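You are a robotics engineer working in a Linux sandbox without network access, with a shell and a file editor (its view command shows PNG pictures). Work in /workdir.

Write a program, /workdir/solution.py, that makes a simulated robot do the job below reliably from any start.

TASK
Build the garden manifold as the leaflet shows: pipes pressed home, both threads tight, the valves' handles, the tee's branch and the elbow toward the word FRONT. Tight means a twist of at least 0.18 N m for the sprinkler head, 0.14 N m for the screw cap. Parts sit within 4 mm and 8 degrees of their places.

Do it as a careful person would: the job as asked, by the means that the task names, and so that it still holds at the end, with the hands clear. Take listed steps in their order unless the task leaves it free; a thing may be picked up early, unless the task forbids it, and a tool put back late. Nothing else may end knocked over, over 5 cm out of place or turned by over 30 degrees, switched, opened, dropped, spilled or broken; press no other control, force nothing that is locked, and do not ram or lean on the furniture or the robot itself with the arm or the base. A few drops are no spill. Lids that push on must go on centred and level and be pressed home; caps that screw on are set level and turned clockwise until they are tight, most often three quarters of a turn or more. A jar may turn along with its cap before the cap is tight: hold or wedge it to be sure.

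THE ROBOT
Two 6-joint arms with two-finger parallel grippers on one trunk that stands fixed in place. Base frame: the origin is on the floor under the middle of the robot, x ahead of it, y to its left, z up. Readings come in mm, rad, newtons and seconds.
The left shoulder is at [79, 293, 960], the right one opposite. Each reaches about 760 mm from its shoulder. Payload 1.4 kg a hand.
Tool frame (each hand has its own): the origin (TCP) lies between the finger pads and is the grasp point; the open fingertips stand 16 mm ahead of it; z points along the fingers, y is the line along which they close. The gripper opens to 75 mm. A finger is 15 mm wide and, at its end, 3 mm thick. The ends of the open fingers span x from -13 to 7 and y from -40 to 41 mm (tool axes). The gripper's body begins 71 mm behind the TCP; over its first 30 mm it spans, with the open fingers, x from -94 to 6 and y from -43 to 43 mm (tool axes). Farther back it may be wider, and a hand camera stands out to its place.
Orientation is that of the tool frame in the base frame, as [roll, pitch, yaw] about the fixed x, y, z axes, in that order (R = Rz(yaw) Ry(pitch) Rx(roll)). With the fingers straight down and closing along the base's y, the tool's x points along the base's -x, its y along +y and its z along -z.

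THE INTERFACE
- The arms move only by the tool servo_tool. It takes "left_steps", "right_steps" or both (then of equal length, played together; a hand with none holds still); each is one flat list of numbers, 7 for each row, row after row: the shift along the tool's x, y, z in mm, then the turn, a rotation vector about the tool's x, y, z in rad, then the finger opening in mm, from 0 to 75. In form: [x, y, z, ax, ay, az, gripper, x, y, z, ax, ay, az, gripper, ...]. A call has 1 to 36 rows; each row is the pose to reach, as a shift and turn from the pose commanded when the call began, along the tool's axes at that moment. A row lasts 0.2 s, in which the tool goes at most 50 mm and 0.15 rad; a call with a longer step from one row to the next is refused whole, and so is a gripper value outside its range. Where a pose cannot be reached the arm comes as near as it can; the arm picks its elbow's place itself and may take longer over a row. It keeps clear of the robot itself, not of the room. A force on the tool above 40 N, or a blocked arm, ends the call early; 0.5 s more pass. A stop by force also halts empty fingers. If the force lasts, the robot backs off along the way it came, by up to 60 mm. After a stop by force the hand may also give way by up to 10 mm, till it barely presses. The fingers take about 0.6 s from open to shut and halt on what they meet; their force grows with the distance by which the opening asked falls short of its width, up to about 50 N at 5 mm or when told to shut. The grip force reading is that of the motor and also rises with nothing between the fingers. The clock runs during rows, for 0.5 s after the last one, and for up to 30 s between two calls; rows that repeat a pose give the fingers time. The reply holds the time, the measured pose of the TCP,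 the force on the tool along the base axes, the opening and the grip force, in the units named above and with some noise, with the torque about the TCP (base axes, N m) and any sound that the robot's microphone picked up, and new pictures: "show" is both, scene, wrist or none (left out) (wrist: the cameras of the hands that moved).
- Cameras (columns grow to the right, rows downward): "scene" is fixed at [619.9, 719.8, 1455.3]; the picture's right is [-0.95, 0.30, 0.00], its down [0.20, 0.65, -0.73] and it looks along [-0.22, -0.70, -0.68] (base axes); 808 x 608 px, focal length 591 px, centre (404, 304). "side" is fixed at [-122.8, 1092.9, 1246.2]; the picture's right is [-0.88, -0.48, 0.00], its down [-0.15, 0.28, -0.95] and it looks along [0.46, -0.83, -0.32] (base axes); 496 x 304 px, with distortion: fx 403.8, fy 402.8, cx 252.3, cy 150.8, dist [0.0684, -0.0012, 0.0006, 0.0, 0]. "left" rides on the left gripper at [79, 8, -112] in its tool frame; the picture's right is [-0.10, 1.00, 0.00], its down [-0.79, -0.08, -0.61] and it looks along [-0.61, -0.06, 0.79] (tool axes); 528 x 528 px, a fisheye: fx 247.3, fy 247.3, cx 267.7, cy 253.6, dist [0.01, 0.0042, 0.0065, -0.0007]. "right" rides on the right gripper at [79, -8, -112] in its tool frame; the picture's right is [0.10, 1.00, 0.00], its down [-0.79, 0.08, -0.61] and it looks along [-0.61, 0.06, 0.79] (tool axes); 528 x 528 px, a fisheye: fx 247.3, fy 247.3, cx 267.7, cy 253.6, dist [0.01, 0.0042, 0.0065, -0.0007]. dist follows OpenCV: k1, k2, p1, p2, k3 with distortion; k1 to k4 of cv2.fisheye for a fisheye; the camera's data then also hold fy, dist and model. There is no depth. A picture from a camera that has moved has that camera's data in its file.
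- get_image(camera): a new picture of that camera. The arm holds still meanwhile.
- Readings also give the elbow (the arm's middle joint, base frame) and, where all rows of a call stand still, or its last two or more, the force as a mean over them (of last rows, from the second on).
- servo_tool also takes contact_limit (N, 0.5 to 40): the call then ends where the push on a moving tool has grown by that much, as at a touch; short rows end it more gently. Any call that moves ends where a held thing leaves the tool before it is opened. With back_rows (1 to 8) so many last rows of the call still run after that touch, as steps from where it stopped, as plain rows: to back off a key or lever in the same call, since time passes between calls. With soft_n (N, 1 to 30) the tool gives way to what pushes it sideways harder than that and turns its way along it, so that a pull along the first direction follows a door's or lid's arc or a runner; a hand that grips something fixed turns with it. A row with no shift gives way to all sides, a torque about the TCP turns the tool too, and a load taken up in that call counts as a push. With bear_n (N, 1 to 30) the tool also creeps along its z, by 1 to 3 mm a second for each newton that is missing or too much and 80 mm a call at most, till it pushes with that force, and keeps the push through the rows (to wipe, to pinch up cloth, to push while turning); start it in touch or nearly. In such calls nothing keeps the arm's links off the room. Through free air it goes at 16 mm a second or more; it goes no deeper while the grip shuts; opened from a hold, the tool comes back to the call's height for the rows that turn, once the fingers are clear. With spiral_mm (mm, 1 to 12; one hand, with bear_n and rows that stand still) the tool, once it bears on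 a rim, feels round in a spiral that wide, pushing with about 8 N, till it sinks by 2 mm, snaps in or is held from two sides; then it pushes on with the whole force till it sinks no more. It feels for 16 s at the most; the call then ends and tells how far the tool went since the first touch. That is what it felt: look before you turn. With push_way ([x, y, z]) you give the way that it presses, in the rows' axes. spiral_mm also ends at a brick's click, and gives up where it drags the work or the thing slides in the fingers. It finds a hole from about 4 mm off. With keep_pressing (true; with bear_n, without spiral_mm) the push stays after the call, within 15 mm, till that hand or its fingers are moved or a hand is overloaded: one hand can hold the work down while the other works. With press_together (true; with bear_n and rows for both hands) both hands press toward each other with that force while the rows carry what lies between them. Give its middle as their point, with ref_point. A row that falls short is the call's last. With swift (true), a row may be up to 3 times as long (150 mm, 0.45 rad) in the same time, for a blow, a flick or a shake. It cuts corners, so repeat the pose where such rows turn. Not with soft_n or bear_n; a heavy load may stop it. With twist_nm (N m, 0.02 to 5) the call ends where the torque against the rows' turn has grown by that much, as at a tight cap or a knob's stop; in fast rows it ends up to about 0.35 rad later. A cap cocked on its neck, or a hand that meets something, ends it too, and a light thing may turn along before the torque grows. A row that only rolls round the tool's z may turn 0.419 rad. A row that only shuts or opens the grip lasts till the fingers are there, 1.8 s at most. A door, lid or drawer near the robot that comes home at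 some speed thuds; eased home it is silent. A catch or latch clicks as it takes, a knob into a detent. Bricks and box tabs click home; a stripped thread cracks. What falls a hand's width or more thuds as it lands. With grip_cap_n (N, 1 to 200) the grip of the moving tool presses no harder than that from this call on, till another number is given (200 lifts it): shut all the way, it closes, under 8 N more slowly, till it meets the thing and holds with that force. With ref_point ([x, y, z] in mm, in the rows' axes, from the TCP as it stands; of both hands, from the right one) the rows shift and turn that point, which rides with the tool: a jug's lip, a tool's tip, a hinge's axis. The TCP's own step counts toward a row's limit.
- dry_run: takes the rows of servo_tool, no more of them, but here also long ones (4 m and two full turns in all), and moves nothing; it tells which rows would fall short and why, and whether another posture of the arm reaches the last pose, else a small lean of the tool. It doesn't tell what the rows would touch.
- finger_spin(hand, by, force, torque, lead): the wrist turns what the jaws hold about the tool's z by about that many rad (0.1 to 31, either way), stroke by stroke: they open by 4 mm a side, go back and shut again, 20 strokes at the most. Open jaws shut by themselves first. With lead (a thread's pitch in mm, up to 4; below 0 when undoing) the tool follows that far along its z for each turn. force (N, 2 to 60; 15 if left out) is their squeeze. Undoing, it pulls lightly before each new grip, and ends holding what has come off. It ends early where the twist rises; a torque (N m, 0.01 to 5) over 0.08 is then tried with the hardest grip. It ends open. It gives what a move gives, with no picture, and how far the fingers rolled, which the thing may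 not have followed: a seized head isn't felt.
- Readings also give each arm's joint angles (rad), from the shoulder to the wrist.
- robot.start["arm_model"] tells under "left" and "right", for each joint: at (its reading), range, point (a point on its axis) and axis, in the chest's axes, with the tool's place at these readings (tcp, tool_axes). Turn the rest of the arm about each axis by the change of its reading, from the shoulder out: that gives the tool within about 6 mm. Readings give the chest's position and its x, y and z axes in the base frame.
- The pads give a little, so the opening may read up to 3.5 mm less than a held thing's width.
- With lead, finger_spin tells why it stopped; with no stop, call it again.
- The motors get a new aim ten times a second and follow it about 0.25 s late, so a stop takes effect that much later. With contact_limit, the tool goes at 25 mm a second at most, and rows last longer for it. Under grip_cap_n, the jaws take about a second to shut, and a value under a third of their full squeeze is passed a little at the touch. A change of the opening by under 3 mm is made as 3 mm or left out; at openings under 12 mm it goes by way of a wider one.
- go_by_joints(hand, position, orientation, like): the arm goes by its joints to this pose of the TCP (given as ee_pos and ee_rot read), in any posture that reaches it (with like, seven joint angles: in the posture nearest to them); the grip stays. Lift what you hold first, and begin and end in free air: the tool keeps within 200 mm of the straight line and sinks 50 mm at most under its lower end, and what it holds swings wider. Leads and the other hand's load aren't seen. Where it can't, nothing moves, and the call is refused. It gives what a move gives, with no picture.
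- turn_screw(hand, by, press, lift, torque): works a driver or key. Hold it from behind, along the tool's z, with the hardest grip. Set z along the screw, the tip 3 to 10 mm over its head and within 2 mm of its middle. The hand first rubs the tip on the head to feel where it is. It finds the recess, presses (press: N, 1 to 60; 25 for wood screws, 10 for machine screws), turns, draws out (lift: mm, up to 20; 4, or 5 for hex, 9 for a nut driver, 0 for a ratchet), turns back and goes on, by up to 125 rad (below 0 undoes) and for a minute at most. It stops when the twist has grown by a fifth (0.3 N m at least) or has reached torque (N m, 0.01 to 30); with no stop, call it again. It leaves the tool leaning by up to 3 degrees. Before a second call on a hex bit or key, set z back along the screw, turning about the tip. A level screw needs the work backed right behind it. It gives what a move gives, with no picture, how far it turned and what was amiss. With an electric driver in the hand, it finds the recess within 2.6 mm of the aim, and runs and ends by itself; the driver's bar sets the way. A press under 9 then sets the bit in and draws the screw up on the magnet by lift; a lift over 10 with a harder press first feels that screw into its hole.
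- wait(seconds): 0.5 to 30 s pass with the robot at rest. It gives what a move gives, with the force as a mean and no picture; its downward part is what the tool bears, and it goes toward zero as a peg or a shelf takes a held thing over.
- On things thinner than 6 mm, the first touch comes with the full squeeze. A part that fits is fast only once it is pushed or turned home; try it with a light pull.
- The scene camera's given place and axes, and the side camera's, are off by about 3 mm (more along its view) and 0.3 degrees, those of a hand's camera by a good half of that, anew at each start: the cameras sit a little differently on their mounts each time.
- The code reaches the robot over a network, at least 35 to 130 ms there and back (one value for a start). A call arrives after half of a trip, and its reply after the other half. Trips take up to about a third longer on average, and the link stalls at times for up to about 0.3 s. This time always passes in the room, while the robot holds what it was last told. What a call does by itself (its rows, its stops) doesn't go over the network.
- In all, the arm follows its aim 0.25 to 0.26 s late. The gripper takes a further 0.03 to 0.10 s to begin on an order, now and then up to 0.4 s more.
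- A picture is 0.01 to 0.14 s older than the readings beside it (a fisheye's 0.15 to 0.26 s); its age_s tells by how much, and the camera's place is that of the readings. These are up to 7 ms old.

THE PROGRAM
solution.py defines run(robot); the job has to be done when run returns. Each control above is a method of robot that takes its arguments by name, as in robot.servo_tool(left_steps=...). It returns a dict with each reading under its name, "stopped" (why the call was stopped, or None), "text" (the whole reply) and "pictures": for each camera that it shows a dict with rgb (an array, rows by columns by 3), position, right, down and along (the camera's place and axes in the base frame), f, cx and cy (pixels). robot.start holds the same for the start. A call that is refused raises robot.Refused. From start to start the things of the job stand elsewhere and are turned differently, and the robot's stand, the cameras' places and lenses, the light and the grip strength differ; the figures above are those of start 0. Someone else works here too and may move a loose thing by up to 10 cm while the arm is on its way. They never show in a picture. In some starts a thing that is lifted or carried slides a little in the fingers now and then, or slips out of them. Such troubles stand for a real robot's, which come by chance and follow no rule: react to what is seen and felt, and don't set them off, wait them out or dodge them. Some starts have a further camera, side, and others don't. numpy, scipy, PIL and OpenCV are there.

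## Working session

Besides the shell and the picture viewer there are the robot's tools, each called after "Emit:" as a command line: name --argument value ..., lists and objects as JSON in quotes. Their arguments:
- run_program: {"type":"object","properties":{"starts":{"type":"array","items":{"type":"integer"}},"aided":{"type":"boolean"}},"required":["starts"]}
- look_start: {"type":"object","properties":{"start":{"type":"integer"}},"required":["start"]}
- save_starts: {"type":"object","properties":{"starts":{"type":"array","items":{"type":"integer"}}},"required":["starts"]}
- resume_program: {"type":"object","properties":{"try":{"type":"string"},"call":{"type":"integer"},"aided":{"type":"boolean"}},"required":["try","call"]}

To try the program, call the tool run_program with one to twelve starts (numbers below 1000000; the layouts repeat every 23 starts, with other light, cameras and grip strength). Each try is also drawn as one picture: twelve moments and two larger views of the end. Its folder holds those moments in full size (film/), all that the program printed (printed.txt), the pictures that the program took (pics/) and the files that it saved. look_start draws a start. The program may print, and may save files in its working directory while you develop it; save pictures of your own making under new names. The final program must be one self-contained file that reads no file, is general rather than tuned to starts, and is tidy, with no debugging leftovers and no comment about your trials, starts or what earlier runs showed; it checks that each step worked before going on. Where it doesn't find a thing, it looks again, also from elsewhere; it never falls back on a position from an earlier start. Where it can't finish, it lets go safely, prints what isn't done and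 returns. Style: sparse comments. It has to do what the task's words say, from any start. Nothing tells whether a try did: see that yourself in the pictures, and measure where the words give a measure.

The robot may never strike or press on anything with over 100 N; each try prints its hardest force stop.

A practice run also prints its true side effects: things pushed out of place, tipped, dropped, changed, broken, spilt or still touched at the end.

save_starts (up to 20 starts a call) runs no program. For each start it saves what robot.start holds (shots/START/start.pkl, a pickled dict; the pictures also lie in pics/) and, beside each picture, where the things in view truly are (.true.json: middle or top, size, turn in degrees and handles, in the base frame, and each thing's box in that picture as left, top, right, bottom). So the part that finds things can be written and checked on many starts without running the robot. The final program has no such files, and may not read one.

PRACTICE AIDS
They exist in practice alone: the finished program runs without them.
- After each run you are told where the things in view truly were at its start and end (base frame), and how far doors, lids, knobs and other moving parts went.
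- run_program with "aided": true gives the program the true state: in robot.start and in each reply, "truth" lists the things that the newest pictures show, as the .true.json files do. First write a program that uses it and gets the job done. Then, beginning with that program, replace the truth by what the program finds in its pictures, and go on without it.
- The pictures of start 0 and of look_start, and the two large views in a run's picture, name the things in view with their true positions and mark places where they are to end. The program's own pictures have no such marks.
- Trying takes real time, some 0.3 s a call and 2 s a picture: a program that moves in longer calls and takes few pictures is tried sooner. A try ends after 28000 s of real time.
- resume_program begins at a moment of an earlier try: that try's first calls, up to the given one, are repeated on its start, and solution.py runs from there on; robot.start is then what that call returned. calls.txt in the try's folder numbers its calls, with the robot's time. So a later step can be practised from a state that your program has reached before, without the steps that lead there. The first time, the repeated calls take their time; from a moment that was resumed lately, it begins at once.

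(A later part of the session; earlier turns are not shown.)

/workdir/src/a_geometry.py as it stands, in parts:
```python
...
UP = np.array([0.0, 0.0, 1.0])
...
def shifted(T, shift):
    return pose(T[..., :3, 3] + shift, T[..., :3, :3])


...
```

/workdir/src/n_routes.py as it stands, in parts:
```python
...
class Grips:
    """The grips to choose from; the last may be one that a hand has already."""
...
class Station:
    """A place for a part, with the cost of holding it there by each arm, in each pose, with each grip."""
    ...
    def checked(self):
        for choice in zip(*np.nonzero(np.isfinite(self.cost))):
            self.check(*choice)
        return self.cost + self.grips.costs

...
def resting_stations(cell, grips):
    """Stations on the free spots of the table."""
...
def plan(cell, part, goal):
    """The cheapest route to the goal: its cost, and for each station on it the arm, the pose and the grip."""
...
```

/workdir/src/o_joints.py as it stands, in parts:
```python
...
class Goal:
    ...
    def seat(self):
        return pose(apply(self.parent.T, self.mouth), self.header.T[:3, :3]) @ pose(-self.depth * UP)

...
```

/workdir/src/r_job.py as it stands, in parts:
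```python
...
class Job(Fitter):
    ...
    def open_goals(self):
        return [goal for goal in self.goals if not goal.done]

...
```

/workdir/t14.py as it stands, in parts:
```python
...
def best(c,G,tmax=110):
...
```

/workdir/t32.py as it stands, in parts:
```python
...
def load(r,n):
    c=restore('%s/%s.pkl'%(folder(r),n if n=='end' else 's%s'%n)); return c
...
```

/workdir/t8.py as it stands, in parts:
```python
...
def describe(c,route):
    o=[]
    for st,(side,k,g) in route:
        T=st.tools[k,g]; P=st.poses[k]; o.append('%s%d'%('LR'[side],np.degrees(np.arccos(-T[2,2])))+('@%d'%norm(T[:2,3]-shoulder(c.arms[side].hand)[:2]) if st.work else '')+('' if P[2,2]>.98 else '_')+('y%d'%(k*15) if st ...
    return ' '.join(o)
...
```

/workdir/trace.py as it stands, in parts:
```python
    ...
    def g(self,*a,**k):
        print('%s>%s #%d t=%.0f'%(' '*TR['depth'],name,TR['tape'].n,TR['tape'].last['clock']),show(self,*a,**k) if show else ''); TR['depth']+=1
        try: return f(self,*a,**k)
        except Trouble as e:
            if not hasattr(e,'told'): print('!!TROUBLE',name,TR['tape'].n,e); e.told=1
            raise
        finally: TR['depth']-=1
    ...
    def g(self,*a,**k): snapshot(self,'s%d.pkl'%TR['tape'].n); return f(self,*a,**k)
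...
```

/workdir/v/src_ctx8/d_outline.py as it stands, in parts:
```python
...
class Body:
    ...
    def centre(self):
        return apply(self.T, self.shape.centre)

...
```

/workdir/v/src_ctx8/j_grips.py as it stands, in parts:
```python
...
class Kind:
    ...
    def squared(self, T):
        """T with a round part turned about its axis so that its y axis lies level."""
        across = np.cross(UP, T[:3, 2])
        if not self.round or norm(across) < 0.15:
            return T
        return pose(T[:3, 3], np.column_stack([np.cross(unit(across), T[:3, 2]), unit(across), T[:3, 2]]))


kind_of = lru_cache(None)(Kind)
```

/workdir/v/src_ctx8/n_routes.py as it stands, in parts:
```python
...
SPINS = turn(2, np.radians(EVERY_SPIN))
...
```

```bash
cd /workdir && cat go.sh mk.sh lg.sh trace.py t32.py t8.py ed.py; cat src/e_kinematics.py; ls runs | tail -30; df -h . | tail -1; free -m; nproc
```

```text
#!/bin/bash
# go.sh [run call] [extra.py..]: traced solution.py, resumed if run and call are given
if [[ "$1" =~ ^[0-9] ]]; then echo "RESUME=('/workdir/runs/$1',$2)" > v/resume.py; shift 2; else echo "RESUME=()" > v/resume.py; fi
./mk.sh harness.py v/resume.py "$@" trace.py
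#!/bin/bash
# mk.sh experiment.py : solution.py = src + experiment
cat src/*.py > solution.py; for f in "$@"; do echo >> solution.py; echo >> solution.py; cat $f >> solution.py; done
python -c "import ast;ast.parse(open('solution.py').read())"
#!/bin/bash
# lg.sh run from to [filter]: the log between two calls
awk -v a=$2 -v b=$3 '{ if (match($0,/^    [0-9]+[lr] /)) n=$1+0; if (n>=a && n<=b) print }' runs/$1/out.txt | grep -v "^      sure" | sed 's/^ *//' | grep -E "${4:-.}" | grep -vE "${5:-zzzz}" | cut -c1-175
import sys
NAMES={'manifold header':'header','threaded adaptor':'adaptor','rubber washer':'washer','blue-handled stop valve':'blue valve','red-handled stop valve':'red valve','banded tee':'tee','spout elbow':'elbow'}
TR={'goal':None,'job':None,'tape':None,'part':None,'depth':0}
def _f(v,n=1): return '('+' '.join('%.*f'%(n,x) for x in v)+')'
def _truth(name,near=None):
    T=[t for t in TR['tape'].last.get('truth') or [] if NAMES.get(t['name'],t['name'])==name]
    if not T: return ''
    t=min(T,key=lambda t:norm(np.array(t['centre'])-near))
    return ' T%s t%s y%s'%(_f(np.array(t['centre'])-near),t['tilt'],t['yaw'])
def _wrap(cls,name,show=None):
    f=getattr(cls,name)
    def g(self,*a,**k):
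        print('%s>%s #%d t=%.0f'%(' '*TR['depth'],name,TR['tape'].n,TR['tape'].last['clock']),show(self,*a,**k) if show else ''); TR['depth']+=1
        try: return f(self,*a,**k)
        except Trouble as e:
            if not hasattr(e,'told'): print('!!TROUBLE',name,TR['tape'].n,e); e.told=1
            raise
        finally: TR['depth']-=1
    setattr(cls,name,g)
def _set(key,v): TR[key]=v; return ''
def _how(c,part,st,side,k,g):
    T=st.poses[k]@st.grips.tools[g]; TR['part']=part
    return '%s %s at%s axis%s tilt%d reach%d grip%s cost%.1f play%d'%(part.name,'LR'[side],_f(st.poses[k][:3,3],0),_f(st.poses[k][:3,2]),np.degrees(np.arccos(-T[2,2])),norm(T[:2,3]-shoulder(c.arms[side].hand)[:2]),_f(st.grips.tools[g][:3,3],0),st.cost[side,k,g],st.play[side,k,g])
_wrap(Job,'install',lambda s,g:_set('goal',g)+_set('job',s)+'== '+g.name)
_wrap(Job,'grab',_how); _wrap(Job,'set_down',_how)
for _n in ('find_boards','find_header','enter','press_home','screw_tight','seat_washer','regain','recover','seek','leave','regrip','withdraw','inspect','put_away'):
    if hasattr(Job,_n): _wrap(Job,_n)
def _sw(c,goal,st,worth,sweep):
    TR['part']=goal.part
    return 'worth %.1f steps %d '%(worth,sweep[3])+_how(c,goal.part,st,*sweep[:3]) if sweep else ''
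_wrap(Job,'tighten',_sw)
_wrap(Job,'reach_for',lambda s,arm,part,grip,o:(_set('part',part)+'hold %s tilt%d'%(arm.hand,np.degrees(np.arccos(-(part.T@grip)[2,2]))) if part.name=='adaptor' and part.holder else ''))
_ff=Job.find_fitted
def _ff2(self,goal,views):
    r=_ff(self,goal,views); p=goal.part; t,l=evidence(p,views,[b for b in self.world.bodies if b is not p]); print('   fitted',p.name,r,'sure %d'%(100*t/(l+40)),'miss',_f(goal.miss(p)),'askew %.1f'%np.degrees(goal.askew(p)),_truth(p.name,p.centre),'|',_truth('header',self.header.centre)); return r
Job.find_fitted=_ff2
_search=Job.search
def _s(self,parts,area):
    t=time.process_time(); print('>search',TR['tape'].n,[p.name for p in parts],np.array(area).round().tolist()); r=_search(self,parts,area)
    print('  searched %.0fs'%(time.process_time()-t),TR['tape'].n,'missing',[p.name for p in r],'; '.join('%s%s%s'%(p.name[:5],_f(p.centre,0),'' if p.T[2,2]>.99 else _f(p.T[:3,2])) for p in parts if p not in r)); return r
Job.search=_s
_find=find
def find(*a):
    r=_find(*a); print('   find',' '.join('%s%s%d'%(b.name[:5],_f(b.centre[:2],0),100*b.sureness) for b in r)); return r
_sure=Job.sureness
def _su(self,b,*v):
    r=_sure(self,b,*v); print('      sure %s %d (%d)'%(b.name,100*r,len(v))); return r
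_sb=Job.stand_by
def _sb2(self,arm,part,*b):
    t=time.process_time(); _sb(self,arm,part,*b); o=self.other(arm)
    print('   standby %.1fs'%(time.process_time()-t),'dist %.0f angle %.0f'%(norm(o.camera()[:3,3]-part.centre),np.degrees(angle_between(o.camera()[:3,3]-part.centre,arm.camera()[:3,3]-part.centre))) if self.watcher else 'NONE')
Job.stand_by=_sb2
_go=Arm.go
def _go2(self,*p,**k): TR['aim']=p[-1]; return _go(self,*p,**k)
Arm.go=_go2
Job.sureness=_su
_send=Arm.send
def _sd(self,commands,passed=(),opening=None,look=False,**o):
    r=_send(self,commands,passed,opening,look,**o); tape=TR['tape']; fr=sys._getframe(1); names=[]
    while fr and len(names)<2:
        if fr.f_code.co_name not in ('follow','go','move','hold','g','_sd','look','send'): names.append(fr.f_code.co_name+(str(fr.f_locals['force']) if fr.f_code.co_name=='pulse' else ''))
        fr=fr.f_back
    s='    %d%s %s g%.1f F%s Tz%.2f'%(tape.n,self.hand[0],'<'.join(names),self.gap,_f(self.force,0),self.torque[2]); p,g=TR['part'],TR['goal']
    if p is not None and g and p in self.world.bodies:
        m=g.miss(p)
        if norm(m)<60: s+=' miss'+_f(m)+' lean%.1f'%np.degrees(angle_between(p.T[:3,2],UP))+(' askew%.1f'%np.degrees(g.askew(p)) if HOLDS[p.name][0]==1 else '')
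        if isinstance(p.holder,Arm) and look: s+=' hand'+_f(apply(inverse(p.holder.T),p.centre))
        if look: s+=' s%d'%(100*self.support.get(p,(0,0))[0])+_truth(p.name,p.centre)
        if look and norm(m)<60: s+=' |%d'%(100*self.support.get(g.parent,(0,0))[0])+_truth('header',g.header.centre)
    if TR.get('aim') is not None and names[0] in ('let_go','tighten'): s+=' land'+_f((self.T-TR['aim'])[:3,3],0)
    TR['aim']=None
    if tape.last.get('heard'): s+=' HEARD %s'%tape.last['heard']
    if self.stopped: s+=' STOP '+str(self.stopped)[:110]
    print(s); return r
Arm.send=_sd
_obs=World.observe
def _ob(self,arm,view,*a,**k):
    r=_obs(self,arm,view,*a,**k); t=TR['tape']; t.log[t.n][3:]=[dict(hand=arm.hand,view=view.T,tool=arm.T,gap=arm.gap,white=arm.palette.white,bodies=[(b.name,b.T,b.holder is arm) for b in self.bodies])]; return r
World.observe=_ob
def _snap(name):
    f=getattr(Job,name)
    def g(self,*a,**k): snapshot(self,'s%d.pkl'%TR['tape'].n); return f(self,*a,**k)
    setattr(Job,name,g)
for _n in ('advance','press_home','screw_tight','seat_washer'): _snap(_n)
if RESUME:
    def _init(self,robot):
        self.__dict__=restore('%s/s%d.pkl'%RESUME,robot).__dict__; TR['part']=next((p for p in self.parts if isinstance(p.holder,Arm)),None)
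    Job.__init__=_init; Job.survey=lambda self:None
_build=Job.build
def _b(self):
    goals=self.goals; self.goals=goals[:globals().get('UPTO',99)]
    try: _build(self)
    finally: self.goals=goals; snapshot(self,'end.pkl')
Job.build=_b
_run=run
def run(robot):
    robot=TR['tape']=Tape(robot,*RESUME[1:]); out=sys.stdout; sys.stdout=open('out.txt','w',buffering=1); t=time.process_time()
    try: _run(robot)
    except TapeEnd: pass
    except Exception: traceback.print_exc(file=sys.stdout); print('CRASH',file=out)
    print('END calls',robot.n,'clock',robot.last['clock'],'cpu %.0f'%(time.process_time()-t)); sys.stdout=out; robot.save()
from pv import *
from t8 import describe
def load(r,n):
    c=restore('%s/%s.pkl'%(folder(r),n if n=='end' else 's%s'%n)); return c
if __name__=='__main__':
    c=load(*sys.argv[1:3]); g=c.open_goals()[0]; print(g.name,g.seat()[:3,3].round(),c.table.round())
    for p in c.parts:
        if p.name==g.name and p in c.world.bodies and not isinstance(p.holder,Body):
            grips,kind=Grips(p),kind_of(p.name); end=Station(c,grips,shifted(g.seat(),g.drop*UP)@SPINS,g.depth+14,1.0); a=end.best.copy(); end.checked()
            print(p.centre.round(),p.T[:3,2].round(2),'end',np.isfinite(a).sum(1),np.isfinite(end.best).sum(1),end.best.min(1))
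            for k in np.flatnonzero(np.isfinite(a).any(0))[::3]: T=grips.tools[k]; print('   ',T[:3,3].round(),'tilt %.0f'%np.degrees(np.arccos(-T[2,2])),'up' if T[2,0]>0 else 'dn',a[:,k].round(1),end.best[:,k].round(1))
            t=time.time(); cost,route=plan(c,p,g); print(cost,describe(c,route),time.time()-t)
from t2 import *
class FakeRobot:
    def __init__(s,st): s.start=st
def make(s):
    st=pickle.load(open(f'shots/{s%23}/start.pkl','rb')); c=Cell(FakeRobot(st)); B=truth_bodies([l['truth'] for l in L[s]]); known=[b for b in B if b.name in SLABS]
    for b in known: c.world.put(c.slabs[b.name],b.T,spread(1,1))
    left,right=c.slabs['pipe board'].T[:3,3],c.slabs['fittings board'].T[:3,3]; c.zones=surroundings(left,right)
    c.table=np.array([[(left[0]+right[0])/2-168,right[1]-185],[(left[0]+right[0])/2+160,left[1]+190]])
    c.spots=[np.array([x,y,TABLE_Z]) for x in c.table[0,0]+np.array([45,85,130]) for y in range(-140,211,70)]
    f=f'v/found{s}.pkl'
    if not os.path.exists(f):
        F=[]
        for side in (0,1):
            p=c.slabs[['pipe board','fittings board'][side]].T[:2,3]; F+=find(FIT if side else PIP,views(s,[side,2+side,4+side,6+side]),known,(p-[190,190],p+[190,220]))
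        pickle.dump([(b.name,b.T,b.sureness) for b in F],open(f,'wb'))
    for n,T,su in pickle.load(open(f,'rb')):
        p=next(p for p in c.parts if p.name==n and p not in c.world.bodies); u=min([u for u in B if u.name==n],key=lambda u:norm(u.T[:3,3]-T[:3,3]))
        if n in('adaptor','stop end') and (norm(u.centre-apply(T,u.shape.centre))>5 or abs(u.T[2,2]-T[2,2])>.3): T=u.T
        c.world.put(p,T,spread(1,1))
    return c
def describe(c,route):
    o=[]
    for st,(side,k,g) in route:
        T=st.tools[k,g]; P=st.poses[k]; o.append('%s%d'%('LR'[side],np.degrees(np.arccos(-T[2,2])))+('@%d'%norm(T[:2,3]-shoulder(c.arms[side].hand)[:2]) if st.work else '')+('' if P[2,2]>.98 else '_')+('y%d'%(k*15) if st.work and k and HOLDS[st.grips.part.name][0]==1 else ''))
    return ' '.join(o)
if __name__=='__main__':
  for s in map(int,sys.argv[1].split(',')):
    if s not in L: continue
    c=make(s); tops={}; out=[]; t=time.time()
    for n,o in LEAFLET:
        g=Goal(c.header,n,o,tops.get(o)); P=[(plan(c,p,g),p) for p in c.loose() if p.name==n]; (cost,route),p=min(P,key=lambda x:x[0][0])
        out.append('%s %.1f %s'%(n[:4],cost,describe(c,route)) if cost>float(sys.argv[2]) else ''); c.world.put(p,g.seat(),spread(1,1),g.parent); g.part=p
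        if n!='washer': tops[o]=g
    print(s%23,'%.0fs'%(time.time()-t),'; '.join(x for x in out if x),flush=True)
def sub(f,a,b):
    f='/workdir/src/'+f if not f.startswith(('/','x','t')) else f
    s=open(f).read(); assert s.count(a)==1,(f,s.count(a),a); open(f,'w').write(s.replace(a,b))
def between(f,a,b,new):
    f='/workdir/src/'+f if not f.startswith(('/','x','t')) else f
    s=open(f).read(); i=s.index(a); j=s.index(b,i+1) if b else len(s); open(f,'w').write(s[:i]+new+s[j:])


# ---------------------------------------------------------------- the arms' geometry

SIDES = {'left': 1.0, 'right': -1.0}
JOINT_LOW = np.array([-2.5, -1.536, 0.30, -1.536, -1.536, -2.059])
JOINT_HIGH = np.array([2.5, 2.059, 3.054, 1.536, 1.536, 2.059])
UPPER_ARM, FOREARM, FOREARM_BEND = 264.0, np.hypot(245, 60), np.arctan2(60, 245)
JOINT_AXES = (2, 1, 1, 1, 0, 2)
FINGERS_DOWN = turn(1, np.pi)
WRIST_TO_TOOL = pose([-44, 0, -166.3]) @ FINGERS_DOWN


def shoulder(hand):
    return np.array([60.0, 300 * SIDES[hand], 960.0])


def links(hand, q):
    """Frames of the six joints and of the tool."""
    q = np.asarray(q, float) + [0, 0, 0, -np.pi, 0, 0]
    steps = (shoulder(hand), (20, 0, 0), (0, 0, UPPER_ARM), (-60, 0, 245), (0, 0, -74), (0, 0, 0))
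    frames = [np.eye(4)]
    for k in range(6):
        frames.append(frames[-1] @ pose(steps[k]) @ turn(JOINT_AXES[k], q[..., k]))
    return frames[1:] + [frames[-1] @ WRIST_TO_TOOL]


def solve_joints(hand, T):
    """Joint angles for tool poses, and how far each pose is inside the arm's limits (rad)."""
    wrist = T @ inverse(WRIST_TO_TOOL)
    x, y, z = np.moveaxis(wrist[..., :3, 3] - shoulder(hand), -1, 0)
    bearing = np.arctan2(y, x)
    M = turn(2, -bearing) @ wrist
    pitch = np.arctan2(M[..., 0, 2], M[..., 2, 2])
    r, z = np.hypot(x, y) - 20 + 74 * np.sin(pitch), z + 74 * np.cos(pitch)
    cos = (r * r + z * z - UPPER_ARM ** 2 - FOREARM ** 2) / (2 * UPPER_ARM * FOREARM)
    bend = np.arccos(np.clip(cos, -1, 1))
    lean = np.arctan2(r, z) - np.arctan2(FOREARM * np.sin(bend), UPPER_ARM + FOREARM * np.cos(bend))
    q = np.stack([bearing, lean, bend + FOREARM_BEND, pitch + np.pi - lean - bend - FOREARM_BEND,
                  np.arcsin(np.clip(-M[..., 1, 2], -1, 1)), np.arctan2(M[..., 1, 0], M[..., 1, 1])], -1)
    margin = np.minimum(q - JOINT_LOW, JOINT_HIGH - q).min(-1)
    return q, np.minimum(margin, np.where(cos < 1, bend - 0.2, 0.8 - cos))


def jacobian(hand, q):
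    """Shift of the TCP and turn of the tool for each joint's turn."""
    frames = links(hand, q)
    axes = np.array([frame[:3, k] for frame, k in zip(frames, JOINT_AXES)])
    return np.c_[np.cross(axes, frames[6][:3, 3] - np.array(frames)[:6, :3, 3]), axes].T


def leaning(heading, tilt):
    """Tool pointing down, its fingers raised by tilt toward the heading."""
    return turn(2, heading) @ turn(1, -np.asarray(tilt)) @ FINGERS_DOWN
017_start60
018_start50
018_start53
018_start60
019_start55
019_start60
020_start55
020_start60
021_start55
021_start60
022_start55
022_start60
022_start63
022_start68
023_start63
024_start63
025_start63
026_start63
027_start46
027_start51
027_start54
027_start60
028_start69
028_start72
028_start74
028_start77
028_start80
028_start83
028_start85
028_start89
/dev/vda        252G  5.5G   76G   7% /
               total        used        free      shared  buff/cache   available
Mem:            3984         343        3359          13         518        3640
Swap:              0           0           0
2
```

View /workdir/start0/pics/000_scene.png

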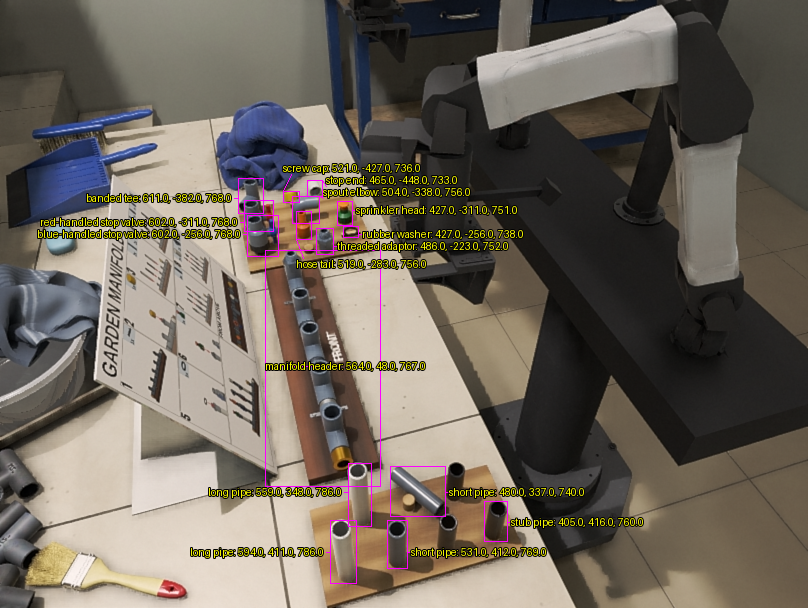

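```bash
cd /workdir && export OMP_NUM_THREADS=1 OPENBLAS_NUM_THREADS=1; cat > t33.py <<'E'
from t32 import *
c=load(*sys.argv[1:3]); g=c.open_goals()[0]; print(g.name,g.seat()[:3,3].round(),c.table.round())
for p in c.parts:
    if p.name==g.name and p in c.world.bodies and not isinstance(p.holder,Body):
        grips,kind=Grips(p),kind_of(p.name); st=Station(c,grips,kind.squared(p.T)@kind.alike); a=st.best.copy(); st.checked()
        end=Station(c,grips,shifted(g.seat(),g.drop*UP)@SPINS,g.depth+14,1.0); end.checked()
        print(p.centre.round(),p.T[:3,2].round(2),'start',np.isfinite(a).sum(1),np.isfinite(st.best).sum(1),st.best.min(1),'end',np.isfinite(end.best).sum(1))
        rests=resting_stations(c,grips); print(len(rests),len(c.spots))
        t=time.time(); cost,route=plan(c,p,g); print(cost,describe(c,route),time.time()-t)
print([(b.name,b.centre.round()) for b in c.world.bodies if b.centre[1]>200]); print([(b.name,b.centre.round()) for b in c.zones])
E
python t33.py 028_start85 243; ./lg.sh 028_start85 230 260 | head -40
```

```text
long pipe [587. 179. 770.] [[ 342. -553.]
 [ 670.  527.]]
[ 661. -175.  735.] [ 0.08 -0.99 -0.07] start [  1 173] [0 0] [inf inf] end [143  20]
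49 13
inf  16.10382103919983
[ 630. -177.  743.] [-0.06 -1.    0.06] start [ 21 219] [0 0] [inf inf] end [143  20]
49 13
inf  21.665441274642944
[('pipe board', array([498., 336., 732.])), ('stub pipe', array([398., 367., 760.])), ('stub pipe', array([430., 303., 760.]))]
[('surroundings', array([780.,  -5., 850.])), ('surroundings', array([ 580., -664.,  758.])), ('surroundings', array([760., 600., 895.])), ('surroundings', array([ 12.,   0., 510.]))]
230r travel<look_at g75.0 F(2 -1 1) Tz-0.01 s0 T(-0.6 2.7 -0.6) t0 y127.0
231r travel<look_at g75.0 F(-3 0 0) Tz0.07 s0 T(-0.6 2.7 -0.6) t0 y127.0
232r travel<look_at g75.0 F(0 1 -0) Tz-0.01 s46 T(0.1 2.4 -0.2) t0 y127.0
233r travel<look_at g75.0 F(2 -0 0) Tz0.02 s0 T(0.1 2.3 -0.2) t0 y127.0
234r travel<look_at g75.0 F(2 -0 -0) Tz-0.03 s68 T(0.3 2.0 0.0) t0 y127.0
235r travel<look_at g75.0 F(-3 0 1) Tz-0.01 s68 T(0.5 1.9 -0.0) t0 y127.0
find long (628 -182)28 long (662 -174)25
236r travel<look_at g75.0 F(-0 -0 0) Tz0.04 s53 T(0.2 1.7 0.4) t0 y127.0
237r travel<look_at g75.0 F(-3 0 -2) Tz-0.01 s66 T(0.1 1.7 0.4) t0 y127.0
238r travel<look_at g75.0 F(1 0 0) Tz0.02 s64 T(0.2 1.7 0.4) t0 y127.0
239r travel<look_at g75.0 F(0 0 1) Tz-0.02 s61 T(0.1 1.7 0.4) t0 y127.0
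find long (661 -175)29 long (630 -177)26
searched 17s 239 missing [] long (661 -175 735)(0.1 -1.0 -0.1); long (630 -177 743)(-0.1 -1.0 0.1)
>recover #239 t=796 
>find_header #239 t=796 
240r travel<park g75.0 F(1 -1 1) Tz0.03
241l travel<find_header g75.0 F(-1 1 -0) Tz0.01
242l travel<park g75.0 F(0 0 0) Tz0.03
243r travel<find_header g75.0 F(0 -1 1) Tz0.01
>inspect #243 t=846 
>recover #243 t=846 
>recover #243 t=846 
>recover #243 t=846 
>recover #243 t=846 
>recover #243 t=846 
>recover #243 t=846 
>recover #243 t=846 
>recover #243 t=846 
>recover #243 t=846 
>recover #243 t=846 
!!TROUBLE install 243 no way to bring the long pipe to its place
Stopped: no way to bring the long pipe to its place.
>withdraw #243 t=846 
244r travel<park g75.0 F(-0 1 -1) Tz-0.03
Not done: long pipe, short pipe, short pipe, long pipe, adaptor, blue valve, red valve, tee, washer, sprinkler head, stub pipe, stub pipe, stub pipe, hose tail, elbow, stop en
END calls 244 clock 880.4 cpu 745
```

```bash
cd /workdir && cat pv.py harness.py; grep -n "def sureness" -B3 -A25 src/k_find.py; grep -n "def evidence" -A25 src/k_find.py
```

```text
# pv.py run call[,call..] [zoom half cx cy] : wrist pictures of these calls; O=0 leaves out the overlay
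from dv2 import *
exec(open('/workdir/harness.py').read())
def folder(r): return glob.glob('/workdir/runs/'+r+'*')[0] if not os.path.exists('/workdir/runs/'+r) else '/workdir/runs/'+r
_pal={}
def look_of(log,files,n):
    while len(log[n])<4: n+=1
    e=log[n][3]; v=View(_fill(log[n][2],files)['pictures'][e['hand']]); v.T=e['view']; v.hands=[Body('hand',gripper(round(e["gap"]),True),e['tool'])]
    k=tuple(e['white']); v.palette=_pal[k]=_pal.get(k) or Palette(e['white']); B=[Body(m,SHAPES[m],T) for m,T,h in e['bodies']]
    for b,(m,T,h) in zip(B,e['bodies']): b.held=h
    return n,v,B
def tile(ims,f='v/a.png',w=1100):
    k=max(1,min(len(ims),int(w/ims[0].shape[1]))); ims=ims+[ims[0]*0]*(-len(ims)%k); cv2.imwrite(f,np.vstack([np.hstack(ims[i:i+k]) for i in range(0,len(ims),k)]))
def crop(v,B,z,half,cx,cy,text=''):
    im=draw(v,Outline(v,B,B+v.hands) if B else None,z); cx,cy=np.clip([cx,cy],half,528-half); im=im[int(z*(cy-half)):,int(z*(cx-half)):][:int(2*z*half),:int(2*z*half)].copy(); cv2.putText(im,text,(3,14),0,.5,(0,0,255)); return im
if __name__=='__main__':
    log,files=load_tape(folder(sys.argv[1])); z,half,cx,cy=[float(x) for x in (sys.argv[3:]+['2','80','267','220'][len(sys.argv)-3:])]; ims=[]
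    for n in map(int,sys.argv[2].split(',')):
        n,v,B=look_of(log,files,n); ims.append(crop(v,B*(os.environ.get('O')!='0'),z,half,cx,cy,str(n)))
    tile(ims)
import pickle,hashlib,glob,os,time,traceback,sys
np.set_printoptions(precision=2,suppress=True,linewidth=170)
def _strip(r):
    r=dict(r)
    if r.get('pictures'): r['pictures']={c:{**p,'rgb':hashlib.md5(np.ascontiguousarray(p['rgb']).tobytes()).hexdigest()} for c,p in r['pictures'].items()}
    return r
def load_tape(folder):
    log=pickle.load(open(folder+'/tape.pkl','rb'))
    if not os.path.exists(folder+'/hash.pkl'): pickle.dump({hashlib.md5(np.ascontiguousarray(cv2.imread(f)[:,:,::-1]).tobytes()).hexdigest():os.path.abspath(f) for f in glob.glob(folder+'/pics/*.png')},open(folder+'/hash.pkl','wb'))
    return log,pickle.load(open(folder+'/hash.pkl','rb'))
def _fill(r,files):
    r=dict(r)
    if r.get('pictures'): r['pictures']={c:{**p,'rgb':np.ascontiguousarray(cv2.imread(files[p['rgb']])[:,:,::-1])} for c,p in r['pictures'].items()}
    return r
class TapeEnd(BaseException): pass
class Tape:
    def __init__(self,robot,n=0):
        self.robot=robot; self.n=n; self.Refused=robot.Refused; self.start=self.last=robot.start; self.log={n:['start',{},_strip(robot.start)]}
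    def __getattr__(self,name):
        if name.startswith('_'): raise AttributeError(name)
        def call(**args):
            self.n+=1
            try: r=getattr(self.robot,name)(**args)
            except self.Refused as x: self.log[self.n]=[name,args,str(x)]; raise
            self.log[self.n]=[name,args,_strip(r)]; self.last=r; return r
        return call
    def save(self): pickle.dump(self.log,open('tape.pkl','wb'))
class _P(pickle.Pickler):
    def persistent_id(s,o):
        if isinstance(o,type) and globals().get(o.__name__) is o: return ('c',o.__name__)
        if isinstance(o,Shape):
            for n,v in SHAPES.items():
                if v is o: return ('s',n)
        if isinstance(o,Tape): return ('r',0)
        if isinstance(o,View): return ('v',0)
        if isinstance(o,Palette): return ('p',tuple(o.white))
def snapshot(job,f): _P(open(f,'wb')).dump(job)
def restore(f,robot=None):
    class U(pickle.Unpickler):
        def persistent_load(s,k): return {'c':lambda:globals()[k[1]],'s':lambda:SHAPES[k[1]],'r':lambda:robot,'v':lambda:None,'p':lambda:Palette(np.array(k[1]))}[k[0]]()
    return U(open(f,'rb')).load()
def said(r): return ' | '.join(l for l in r['text'].split('\n') if 'joints allow' not in l and not l.startswith(('left_','right_','clock','chest','truth','[','{',' ')))[:400]
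195-    return total, seen
196-
197-
198:def sureness(body, views, known):
199-    total, length = evidence(body, views, [other for other in known if other is not body])
200-    return total / (length + 40)
201-
202-
203-def overlap(body, other):
204-    """Share of the body that lies within the other; pegs, on which parts stand, don't count."""
205-    if norm(body.centre - other.centre) > body.shape.radius + other.shape.radius or other.name.endswith('board'):
206-        return 0.0
207-    return np.mean(other.shape.distances(apply(inverse(other.T) @ body.T, body.shape.core)).min(1) < 0)
208-
209-
210-# how far a thing may be from where it was guessed, and the handicap of a fit with that freedom
211-FREEDOMS = (spread((3, 3, 0.7), (1.5, 1.5, 10)), 0.0), (spread(3, 10), 0.04)
212-
213-
214-def find(names, views, known, area):
215-    """Looks for things of these names (one for each entry); returns those found, the surest first."""
216-    known, wanted, found, candidates = list(known), list(names), [], []
217-
218-    def judged(body, near, handicap):
219-        total, length = evidence(body, near, known)
220-        body.sureness = total / (length + 40)
221-        return total - handicap * length, body, near, handicap, len(found)
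222-
223-    clues = [Clues(view, known) for view in views]
178:def evidence(body, views, known):
179-    """How much the pictures speak for the body, by its outline and its colours, and that outline's length."""
180-    total = seen = 0.0
181-    for view in views:
182-        among = [body] + known + view.hands
183-        outline = Outline(view, [body], among)
184-        if not len(outline.owner):
185-            continue
186-        support, length = Matches(view, outline, 2).support(body)
187-        total, seen = total + (support - 0.2) * length, seen + length
188-        grid = np.stack(np.meshgrid(*map(np.arange, outline.pixels.min(0), outline.pixels.max(0), [2, 2])), -1)
189-        grid = grid[view.inside(grid)]
190-        _, owner, material = cast(among, view.eye, view.rays(grid))
191-        suits = view.palette.suits(sample(view.rgb, grid), material) ** 0.3
192-        for m in set(material[owner == 0]) - {HOLE, UNKNOWN}:
193-            own = suits[(owner == 0) & (material == m)]
194-            total += 6 * np.sqrt(len(own)) * (min(own.mean(), 0.75) - 0.62)
195-    return total, seen
196-
197-
198-def sureness(body, views, known):
199-    total, length = evidence(body, views, [other for other in known if other is not body])
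200-    return total / (length + 40)
201-
202-
203-def overlap(body, other):
```

```bash
cd /workdir && grep -nE "TROUBLE|>search|searched|find |>grab|>install" runs/028_start85/out.txt | cut -c1-260 | head -50
```

```text
4:>search 2 ['long pipe', 'long pipe', 'short pipe', 'short pipe', 'stub pipe', 'stub pipe', 'stub pipe'] [[331.0, 188.0], [674.0, 486.0]]
9:   find long (598 375)24 long (567 302)10 stub (406 366)23 short(562 188)10 short(499 302)2 stub (470 366)2 stub (425 308)6
24:   find long (589 369)6 stub (431 303)8 stub (399 367)10 stub (462 367)6 long (679 192)6 short(496 302)1 short(512 388)2
29:   find long (587 369)7 stub (430 303)10 stub (463 368)8 short(509 388)5 short(494 303)3 long (635 473)3
32:   find long (588 370)7 stub (463 368)7 short(509 388)6 short(493 304)3 long (675 511)5
35:   find long (588 370)4 short(509 389)4 long (638 476)5 stub (462 368)7 short(493 304)3
36:  searched 179s 29 missing ['long pipe', 'long pipe', 'short pipe', 'short pipe', 'stub pipe'] stub (399 366 760); stub (430 303 760)
37:>search 29 ['screw cap', 'adaptor', 'blue valve', 'red valve', 'tee', 'washer', 'sprinkler head', 'hose tail', 'elbow', 'stop end'] [[346.0, -566.0], [691.0, -170.0]]
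44:   find red v(601 -362)52 blue (602 -307)55 tee(596 -417)59 sprin(425 -362)56 elbow(491 -422)43 hose (517 -334)46 stop (565 -463)33 washe(425 -307)30 adapt(458 -193)57 screw(414 -466)47
49:   find elbow(491 -422)43 adapt(458 -192)60
50:  searched 87s 39 missing [] screw(414 -467 739); adapt(458 -192 743); blue (601 -307 767); red v(601 -362 767); tee(596 -417 768); washe(424 -307 738); sprin(425 -362 751); hose (517 -334 756); elbow(491 -422 742)(0.9 0.4 -0.0); stop (565 -463 743)
57:>install #44 t=380 == screw cap
58: >grab #44 t=380 screw cap R at(414 -467 729) axis(-0.0 0.0 1.0) tilt24 reach388 grip(-3 0 18) cost0.4 play16
265:>install #229 t=752 == long pipe
267:>search 229 ['long pipe', 'long pipe'] [[342.0, -553.0], [670.0, -193.0]]
274:   find long (628 -182)28 long (662 -174)25
279:   find long (661 -175)29 long (630 -177)26
280:  searched 17s 239 missing [] long (661 -175 735)(0.1 -1.0 -0.1); long (630 -177 743)(-0.1 -1.0 0.1)
298:!!TROUBLE install 243 no way to bring the long pipe to its place
```

```bash
cd /workdir && cat src/k_find.py | sed -n 1,177p; sed -n 210,275p src/k_find.py
```

```text
# ---------------------------------------------------------------- finding things

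BACKDROP = (WOOD, PLANK, UNKNOWN)
WAYS = 16


class Clues:
    """A picture's edges at half size, by their direction and by the material within; known things are left blank."""

    def __init__(self, view, known):
        self.view, self.made = view, {}
        image = cv2.GaussianBlur(np.log(view.rgb + 25), (0, 0), 0.8)
        gx, gy = cv2.Sobel(image, cv2.CV_32F, 1, 0) / 8, cv2.Sobel(image, cv2.CV_32F, 0, 1) / 8
        xx, xy, yy = dot(gx, gx), dot(gx, gy), dot(gy, gy)
        self.angles = np.arange(WAYS) * 2 * np.pi / WAYS
        self.energy = xx + yy + 1e-9
        self.edges = [np.float32(np.maximum(np.cos(2 * a) * (xx - yy) + np.sin(2 * a) * 2 * xy, 0) / self.energy) ** 2
                      for a in self.angles[:WAYS // 2]]
        grid = np.stack(np.meshgrid(*(np.arange(0, n, 2.0) for n in view.size)), -1)
        material = cast(known + view.hands, view.eye, view.rays(grid.reshape(-1, 2)))[2].reshape(grid.shape[:2])
        self.clear = view.inside(grid) & np.isin(material, BACKDROP)
        self.colours = view.palette.index(view.rgb)

    def suits(self, material):
        return self.view.palette.table[:, material][self.colours]

    def patches(self, materials):
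        """Where the colours suit one of the materials and an edge is near."""
        suits = cv2.blur(np.max([self.suits(m) for m in materials], 0) ** 0.5, (5, 5))
        return (suits * cv2.dilate(self.energy / (self.energy + 0.04 ** 2), np.ones((21, 21))))[::2, ::2]

    def maps(self, material):
        if material not in self.made:
            suits = self.suits(material)
            within, beyond, maps = 0.08 + 0.92 * suits ** 0.4, 0.3 + 0.7 * (1 - 0.8 * suits) ** 0.5, []
            sharp = self.energy / (self.energy + (0.02 if material == WHITE else 0.04) ** 2)
            for k, angle in enumerate(self.angles):
                step = np.round(2.3 * np.array([np.sin(angle), np.cos(angle)])).astype(int)
                edges = (sharp * self.edges[k % len(self.edges)]
                         * np.roll(within, step, (0, 1)) * np.roll(beyond, -step, (0, 1)))
                maps.append(cv2.blur(cv2.dilate(edges, np.ones((5, 5))), (5, 5))[::2, ::2])
            self.made[material] = (np.array(maps, np.float32) - 0.3) * self.clear
        return self.made[material]


class Templates:
    """A thing's outline from all sides, as points, normals, materials and length."""
    COUNT, POINTS = 240, 56

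    def __init__(self, name):
        self.shape, self.made = SHAPES[name], {}
        self.materials = sorted(set(self.shape.material) - {HOLE, UNKNOWN})
        k = np.arange(self.COUNT) + 0.5
        self.sides = turn(2, 2.39996 * k) @ turn(1, np.arccos(1 - 2 * k / self.COUNT))
        self.view = View(dict(right=(1, 0, 0), down=(0, -1, 0), along=-UP, position=220 * UP, f=300, cx=150, cy=150,
                              rgb=np.zeros((300, 300, 3))))

    def make(self, side):
        if side not in self.made:
            body = Body('', self.shape, inverse(self.sides[side]) @ pose(-self.shape.centre))
            outline = Outline(self.view, [body], [body], 2.0)
            outline.keep(outline.inner < HOLE)
            run = np.cumsum(outline.length)
            k = np.searchsorted(run, (np.arange(self.POINTS) + 0.5) / self.POINTS * run[-1])
            self.made[side] = np.c_[outline.local[k], outline.normals[k] @ [[1, 0, 0], [0, -1, 0]] @ body.T[:3, :3],
                                    np.searchsorted(self.materials, outline.inner[k]), np.full(len(k), run[-1])]
        return self.made[side]

    def scores(self, clues, poses, shifts):
        """How well each pose, moved by each of its shifts, matches the picture's edges."""
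        view, maps = clues.view, np.stack([clues.maps(m) for m in self.materials])
        eyes = apply(inverse(poses), view.eye[None])[:, 0] - self.shape.centre
        rows = np.array([self.make(side) for side in (eyes @ self.sides[:, :3, 2].T).argmax(1)])
        points = apply(poses, rows[..., :3])
        pixels = view.project(points)
        slopes = np.stack([view.project(points + axis) - pixels for axis in np.eye(3)], -1)
        normals = (slopes @ (rows[..., 3:6] @ np.swapaxes(poses[:, :3, :3], 1, 2))[..., None])[..., 0]
        way = np.round(np.arctan2(normals[..., 1], normals[..., 0]) * WAYS / (2 * np.pi)).astype(int) % WAYS
        index = (rows[..., 6].astype(int) * WAYS + way)[..., None].astype(np.int32)
        for axis, size in ((1, maps.shape[2]), (0, maps.shape[3])):
            place = np.float32(slopes[:, :, axis] / 2) @ np.float32(np.swapaxes(shifts, 1, 2))
            index = index * size + np.clip(place + np.float32(pixels[..., axis, None] / 2 + 0.5), 0, size - 1).astype(np.int32)
        return maps.ravel()[index].mean(1) * np.sqrt(rows[:, :1, 7])


templates_of = lru_cache(None)(Templates)


def top_height(points, known):
    """Height of the table or board under each point."""
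    height = np.full(points.shape[:-1], TABLE_Z)
    for body in known:
        for (x0, x1), (y0, y1), (_, z) in SLABS.get(body.name, ()):
            x, y = np.moveaxis((points[..., :2] - body.T[:2, 3]) @ body.T[:2, :2], -1, 0)
            height[(x > x0) & (x < x1) & (y > y0) & (y < y1)] = TABLE_Z + z
    return height


def settled(body, known):
    """The body's pose with the small error in its height over what it rests on taken out."""
    points = apply(body.T, body.shape.skin(3))
    lift = (top_height(points, known) - points[:, 2]).max()
    return shifted(body.T, lift * (abs(lift) < 3.5) * UP)


STEP, TILE = 3.0, 42.0


def guesses(name, clues, known, area, count):
    """The best matching poses of a part that rests within the area (two corners), found tile by tile."""
    templates, shape, poses = templates_of(name), SHAPES[name], []
    for T in resting(name, sum(RESTS[name], [])):
        order = HOLDS[name][0] if abs(T[2, 2]) > 0.99 else 1
        turns = 1 if order == ROUND else int(np.pi / order * norm(apply(T, shape.points)[:, :2]).max() / STEP) + 1
        poses += list(turn(2, np.arange(turns) * 2 * np.pi / order / turns) @ T)
    poses = np.array(poses)
    points, middles = apply(poses, shape.points), apply(poses, shape.centre[None])[:, 0, 2]
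    levels = 8 * np.unique(np.round(middles / 8 + 0.5))[:, None, None] * UP
    feet = np.take_along_axis(points, np.argsort(points[..., 2] + np.arange(points.shape[1]) % 4 * 6, 1)[:, :24, None], 1)
    tile = np.stack(np.meshgrid(*[np.arange(-TILE / 2, TILE / 2, STEP)] * 2, 0), -1).reshape(-1, 3)
    span = int((TILE + 2 * shape.radius) / 3) + 3
    around = 1.5 * np.stack(np.meshgrid(*[np.arange(-span, span + 1)] * 2, 0, indexing='ij'), -1).reshape(-1, 3)
    under = np.int32(np.round((tile[:, None] + feet[:, None])[..., :2] / 1.5) + span) @ np.int32([2 * span + 1, 1])
    patches, found = [c.patches(templates.materials) for c in clues], []
    for x, y in product(*(np.arange(low + TILE / 2, high + TILE / 2, TILE) for low, high in zip(*area))):
        middle, seen, votes = np.array([x, y, TABLE_Z]), [], 0
        for c, patch in zip(clues, patches):
            pixels = c.view.project(middle + tile + levels) / 2
            clear = sample(np.float32(c.clear), pixels)
            if clear.max() > 0.5 and norm(c.view.eye - middle) < 380:
                seen.append(c)
                votes = votes + clear * (sample(patch, pixels) - 0.25)
        if np.max(votes) > 0:
            lift = (top_height(middle + around, known)[under] - feet[:, None, :, 2]).max(-1) - TABLE_Z
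            shifts = tile + lift[..., None] * UP
            scores = sum(templates.scores(c, shifted(poses, middle), shifts) for c in seen) / np.sqrt(len(seen))
            found += [(scores[k].max(), shifted(poses[k], middle + shifts[k, scores[k].argmax()]))
                      for k in np.argsort(-scores.max(1))[:40]]
    chosen = []
    for _, T in sorted(found, key=lambda f: -f[0]):
        near = [U for U in chosen if norm(apply(T, shape.centre) - apply(U, shape.centre)) < 5 * STEP]
        if len(near) < 4 and all(likeness(name, T, U) < np.cos(25 * DEG) for U in near):
            chosen.append(T)
        if len(chosen) == count:
            break
    return chosen


def likeness(name, T, U):
    """Cosine of the angle by which two poses of a thing look different."""
    axis = T[:3, 2] @ U[:3, 2]
    if HOLDS[name][0] == 1:
        return min(axis, T[:3, 1] @ U[:3, 1])
    return abs(axis) if name in REVERSIBLE else axis


def refine(body, views, known, covariance):
    """Fits the body's pose to the edges in the pictures; covariance is that of its first guess, about its middle."""
    frame = pose(body.centre) @ pose(rotation=body.T[:3, :3])
    local, step, A = inverse(frame) @ body.T, np.zeros(6), about(body.centre)
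    for sigma in (3.0, 1.8, 1.1):
        outlines = [(view, Outline(view, [body], [body] + known + view.hands)) for view in views]
        matches = [Matches(view, outline, np.ceil(2 * sigma)) for view, outline in outlines if len(outline.owner)]
        for _ in range(3):
            H = np.linalg.inv(covariance)
            g = -H @ step
            for match in matches:
                pixels, rows = twist_rows(match.view, match.outline)
                way, trust = match.residuals(pixels, sigma)
                J, weights = rows @ A, trust * match.outline.length / 3 / sigma ** 2
                H, g = H + J.T @ (J * weights[:, None]), g + J.T @ (weights * way)
            step = step + np.linalg.solve(H, g)
            body.T = nudged(frame, step) @ local


# how far a thing may be from where it was guessed, and the handicap of a fit with that freedom
FREEDOMS = (spread((3, 3, 0.7), (1.5, 1.5, 10)), 0.0), (spread(3, 10), 0.04)


def find(names, views, known, area):
    """Looks for things of these names (one for each entry); returns those found, the surest first."""
    known, wanted, found, candidates = list(known), list(names), [], []

    def judged(body, near, handicap):
        total, length = evidence(body, near, known)
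        body.sureness = total / (length + 40)
        return total - handicap * length, body, near, handicap, len(found)

    clues = [Clues(view, known) for view in views]
    for name in dict.fromkeys(names):
        for T, (covariance, handicap) in product(guesses(name, clues, known, area, 8 + 4 * names.count(name)), FREEDOMS):
            body = Body(name, SHAPES[name], T)
            near = [view for view in views if view.may_show(body)]
            refine(body, near, known, covariance)
            candidates.append(judged(body, near, handicap))
    while candidates and wanted:
        candidates.sort(key=lambda c: c[0])
        _, body, near, handicap, among = candidates.pop()
        if body.name not in wanted or any(overlap(body, other) > 0.1 for other in known):
            continue
        if among < len(found):
            candidates.append(judged(body, near, handicap))
        else:
            found.append(body)
            known.append(body)
            wanted.remove(body.name)
    return found


def find_slab(name, view, area, height, tilt):
    """Finds a board or the header by its colour against the table; it may seem off by this height and tilt."""
    (_, x), (_, y), (_, z) = SLABS[name][0]
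    grid = np.stack(np.meshgrid(np.arange(-x - 21, x + 24, 6), np.arange(-y - 21, y + 24, 6), z / 2), -1).reshape(-1, 3)
    beyond = (np.abs(grid[:, :2]) - [x, y]).max(1)
    random = np.random.default_rng(0)
    chosen = random.permutation(np.flatnonzero(beyond > -24))[:500]
    grid, signs = grid[chosen], -np.sign(beyond[chosen])
    own = view.palette.suits(view.rgb, PLANK if name == 'header' else WOOD)
    mask = cv2.GaussianBlur(own ** 0.3 - view.palette.suits(view.rgb, TABLE) ** 0.3, (0, 0), 1.5)
    steps, results = np.array([15, 15, height, tilt * DEG, tilt * DEG, 10 * DEG]), []
    for yaw in (-150, -90, -30):
        tries = np.c_[random.uniform(*area, (2000, 2)), np.zeros((2000, 3)), random.normal(yaw, 25, 2000) * DEG]
        for k in range(18):
            poses = pose(tries[:, :3] + TABLE_Z * UP) @ turn(0, tries[:, 3]) @ turn(1, tries[:, 4]) @ turn(2, tries[:, 5])
            pixels = view.project(apply(poses, grid))
            scores = (sample(mask, pixels) * view.inside(pixels)) @ signs / len(signs)
            scores -= 0.002 * norm(tries[:, 2:5] / steps[2:5]) ** 2
            best = np.argsort(-scores)[:20]
            tries = np.repeat(tries[best], 15, 0) + random.normal(size=(300, 6)) * steps * 0.86 ** k
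        results.append((scores[best[0]], poses[best[0]]))
    score, T = max(results, key=lambda result: result[0])
    T = T @ turn(2, np.pi * (T[0, 1] < 0))
    bodies = [Body(name, SHAPES[name], T @ turn(2, angle)) for angle in (0, np.pi)[:1 + (name == 'header')]]
    for body in bodies:
        refine(body, [view], [], spread((5, 5, min(height, 5)), (min(tilt, 1.5), min(tilt, 1.5), 2)))
        body.sureness = score
    return max(bodies, key=lambda body: evidence(body, [view], [])[0])
```

```bash
cd /workdir && export OMP_NUM_THREADS=1 OPENBLAS_NUM_THREADS=1; head -12 runs/028_start85/out.txt | cut -c1-200; python pv.py 028_start85 1,3,4,5,6,8 0.7 264 264 264
```

```text
>find_boards #0 t=0 
    1l travel<find_boards g75.0 F(1 0 0) Tz0.01
    2r travel<find_boards g75.0 F(1 -0 1) Tz-0.01
>search 2 ['long pipe', 'long pipe', 'short pipe', 'short pipe', 'stub pipe', 'stub pipe', 'stub pipe'] [[331.0, 188.0], [674.0, 486.0]]
    3l travel<look_at g75.0 F(-2 1 -1) Tz-0.01
    4l travel<look_at g75.0 F(-2 0 0) Tz0.03
    5l travel<look_at g75.0 F(1 -0 0) Tz0.00
    6l travel<look_at g75.0 F(-1 -1 -1) Tz-0.03
   find long (598 375)24 long (567 302)10 stub (406 366)23 short(562 188)10 short(499 302)2 stub (470 366)2 stub (425 308)6
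    7l travel<look_at g75.0 F(-2 0 -1) Tz0.00
    8l travel<look_at g75.0 F(-0 0 0) Tz0.00
    9l travel<look_at g75.0 F(2 -0 -0) Tz0.03
```

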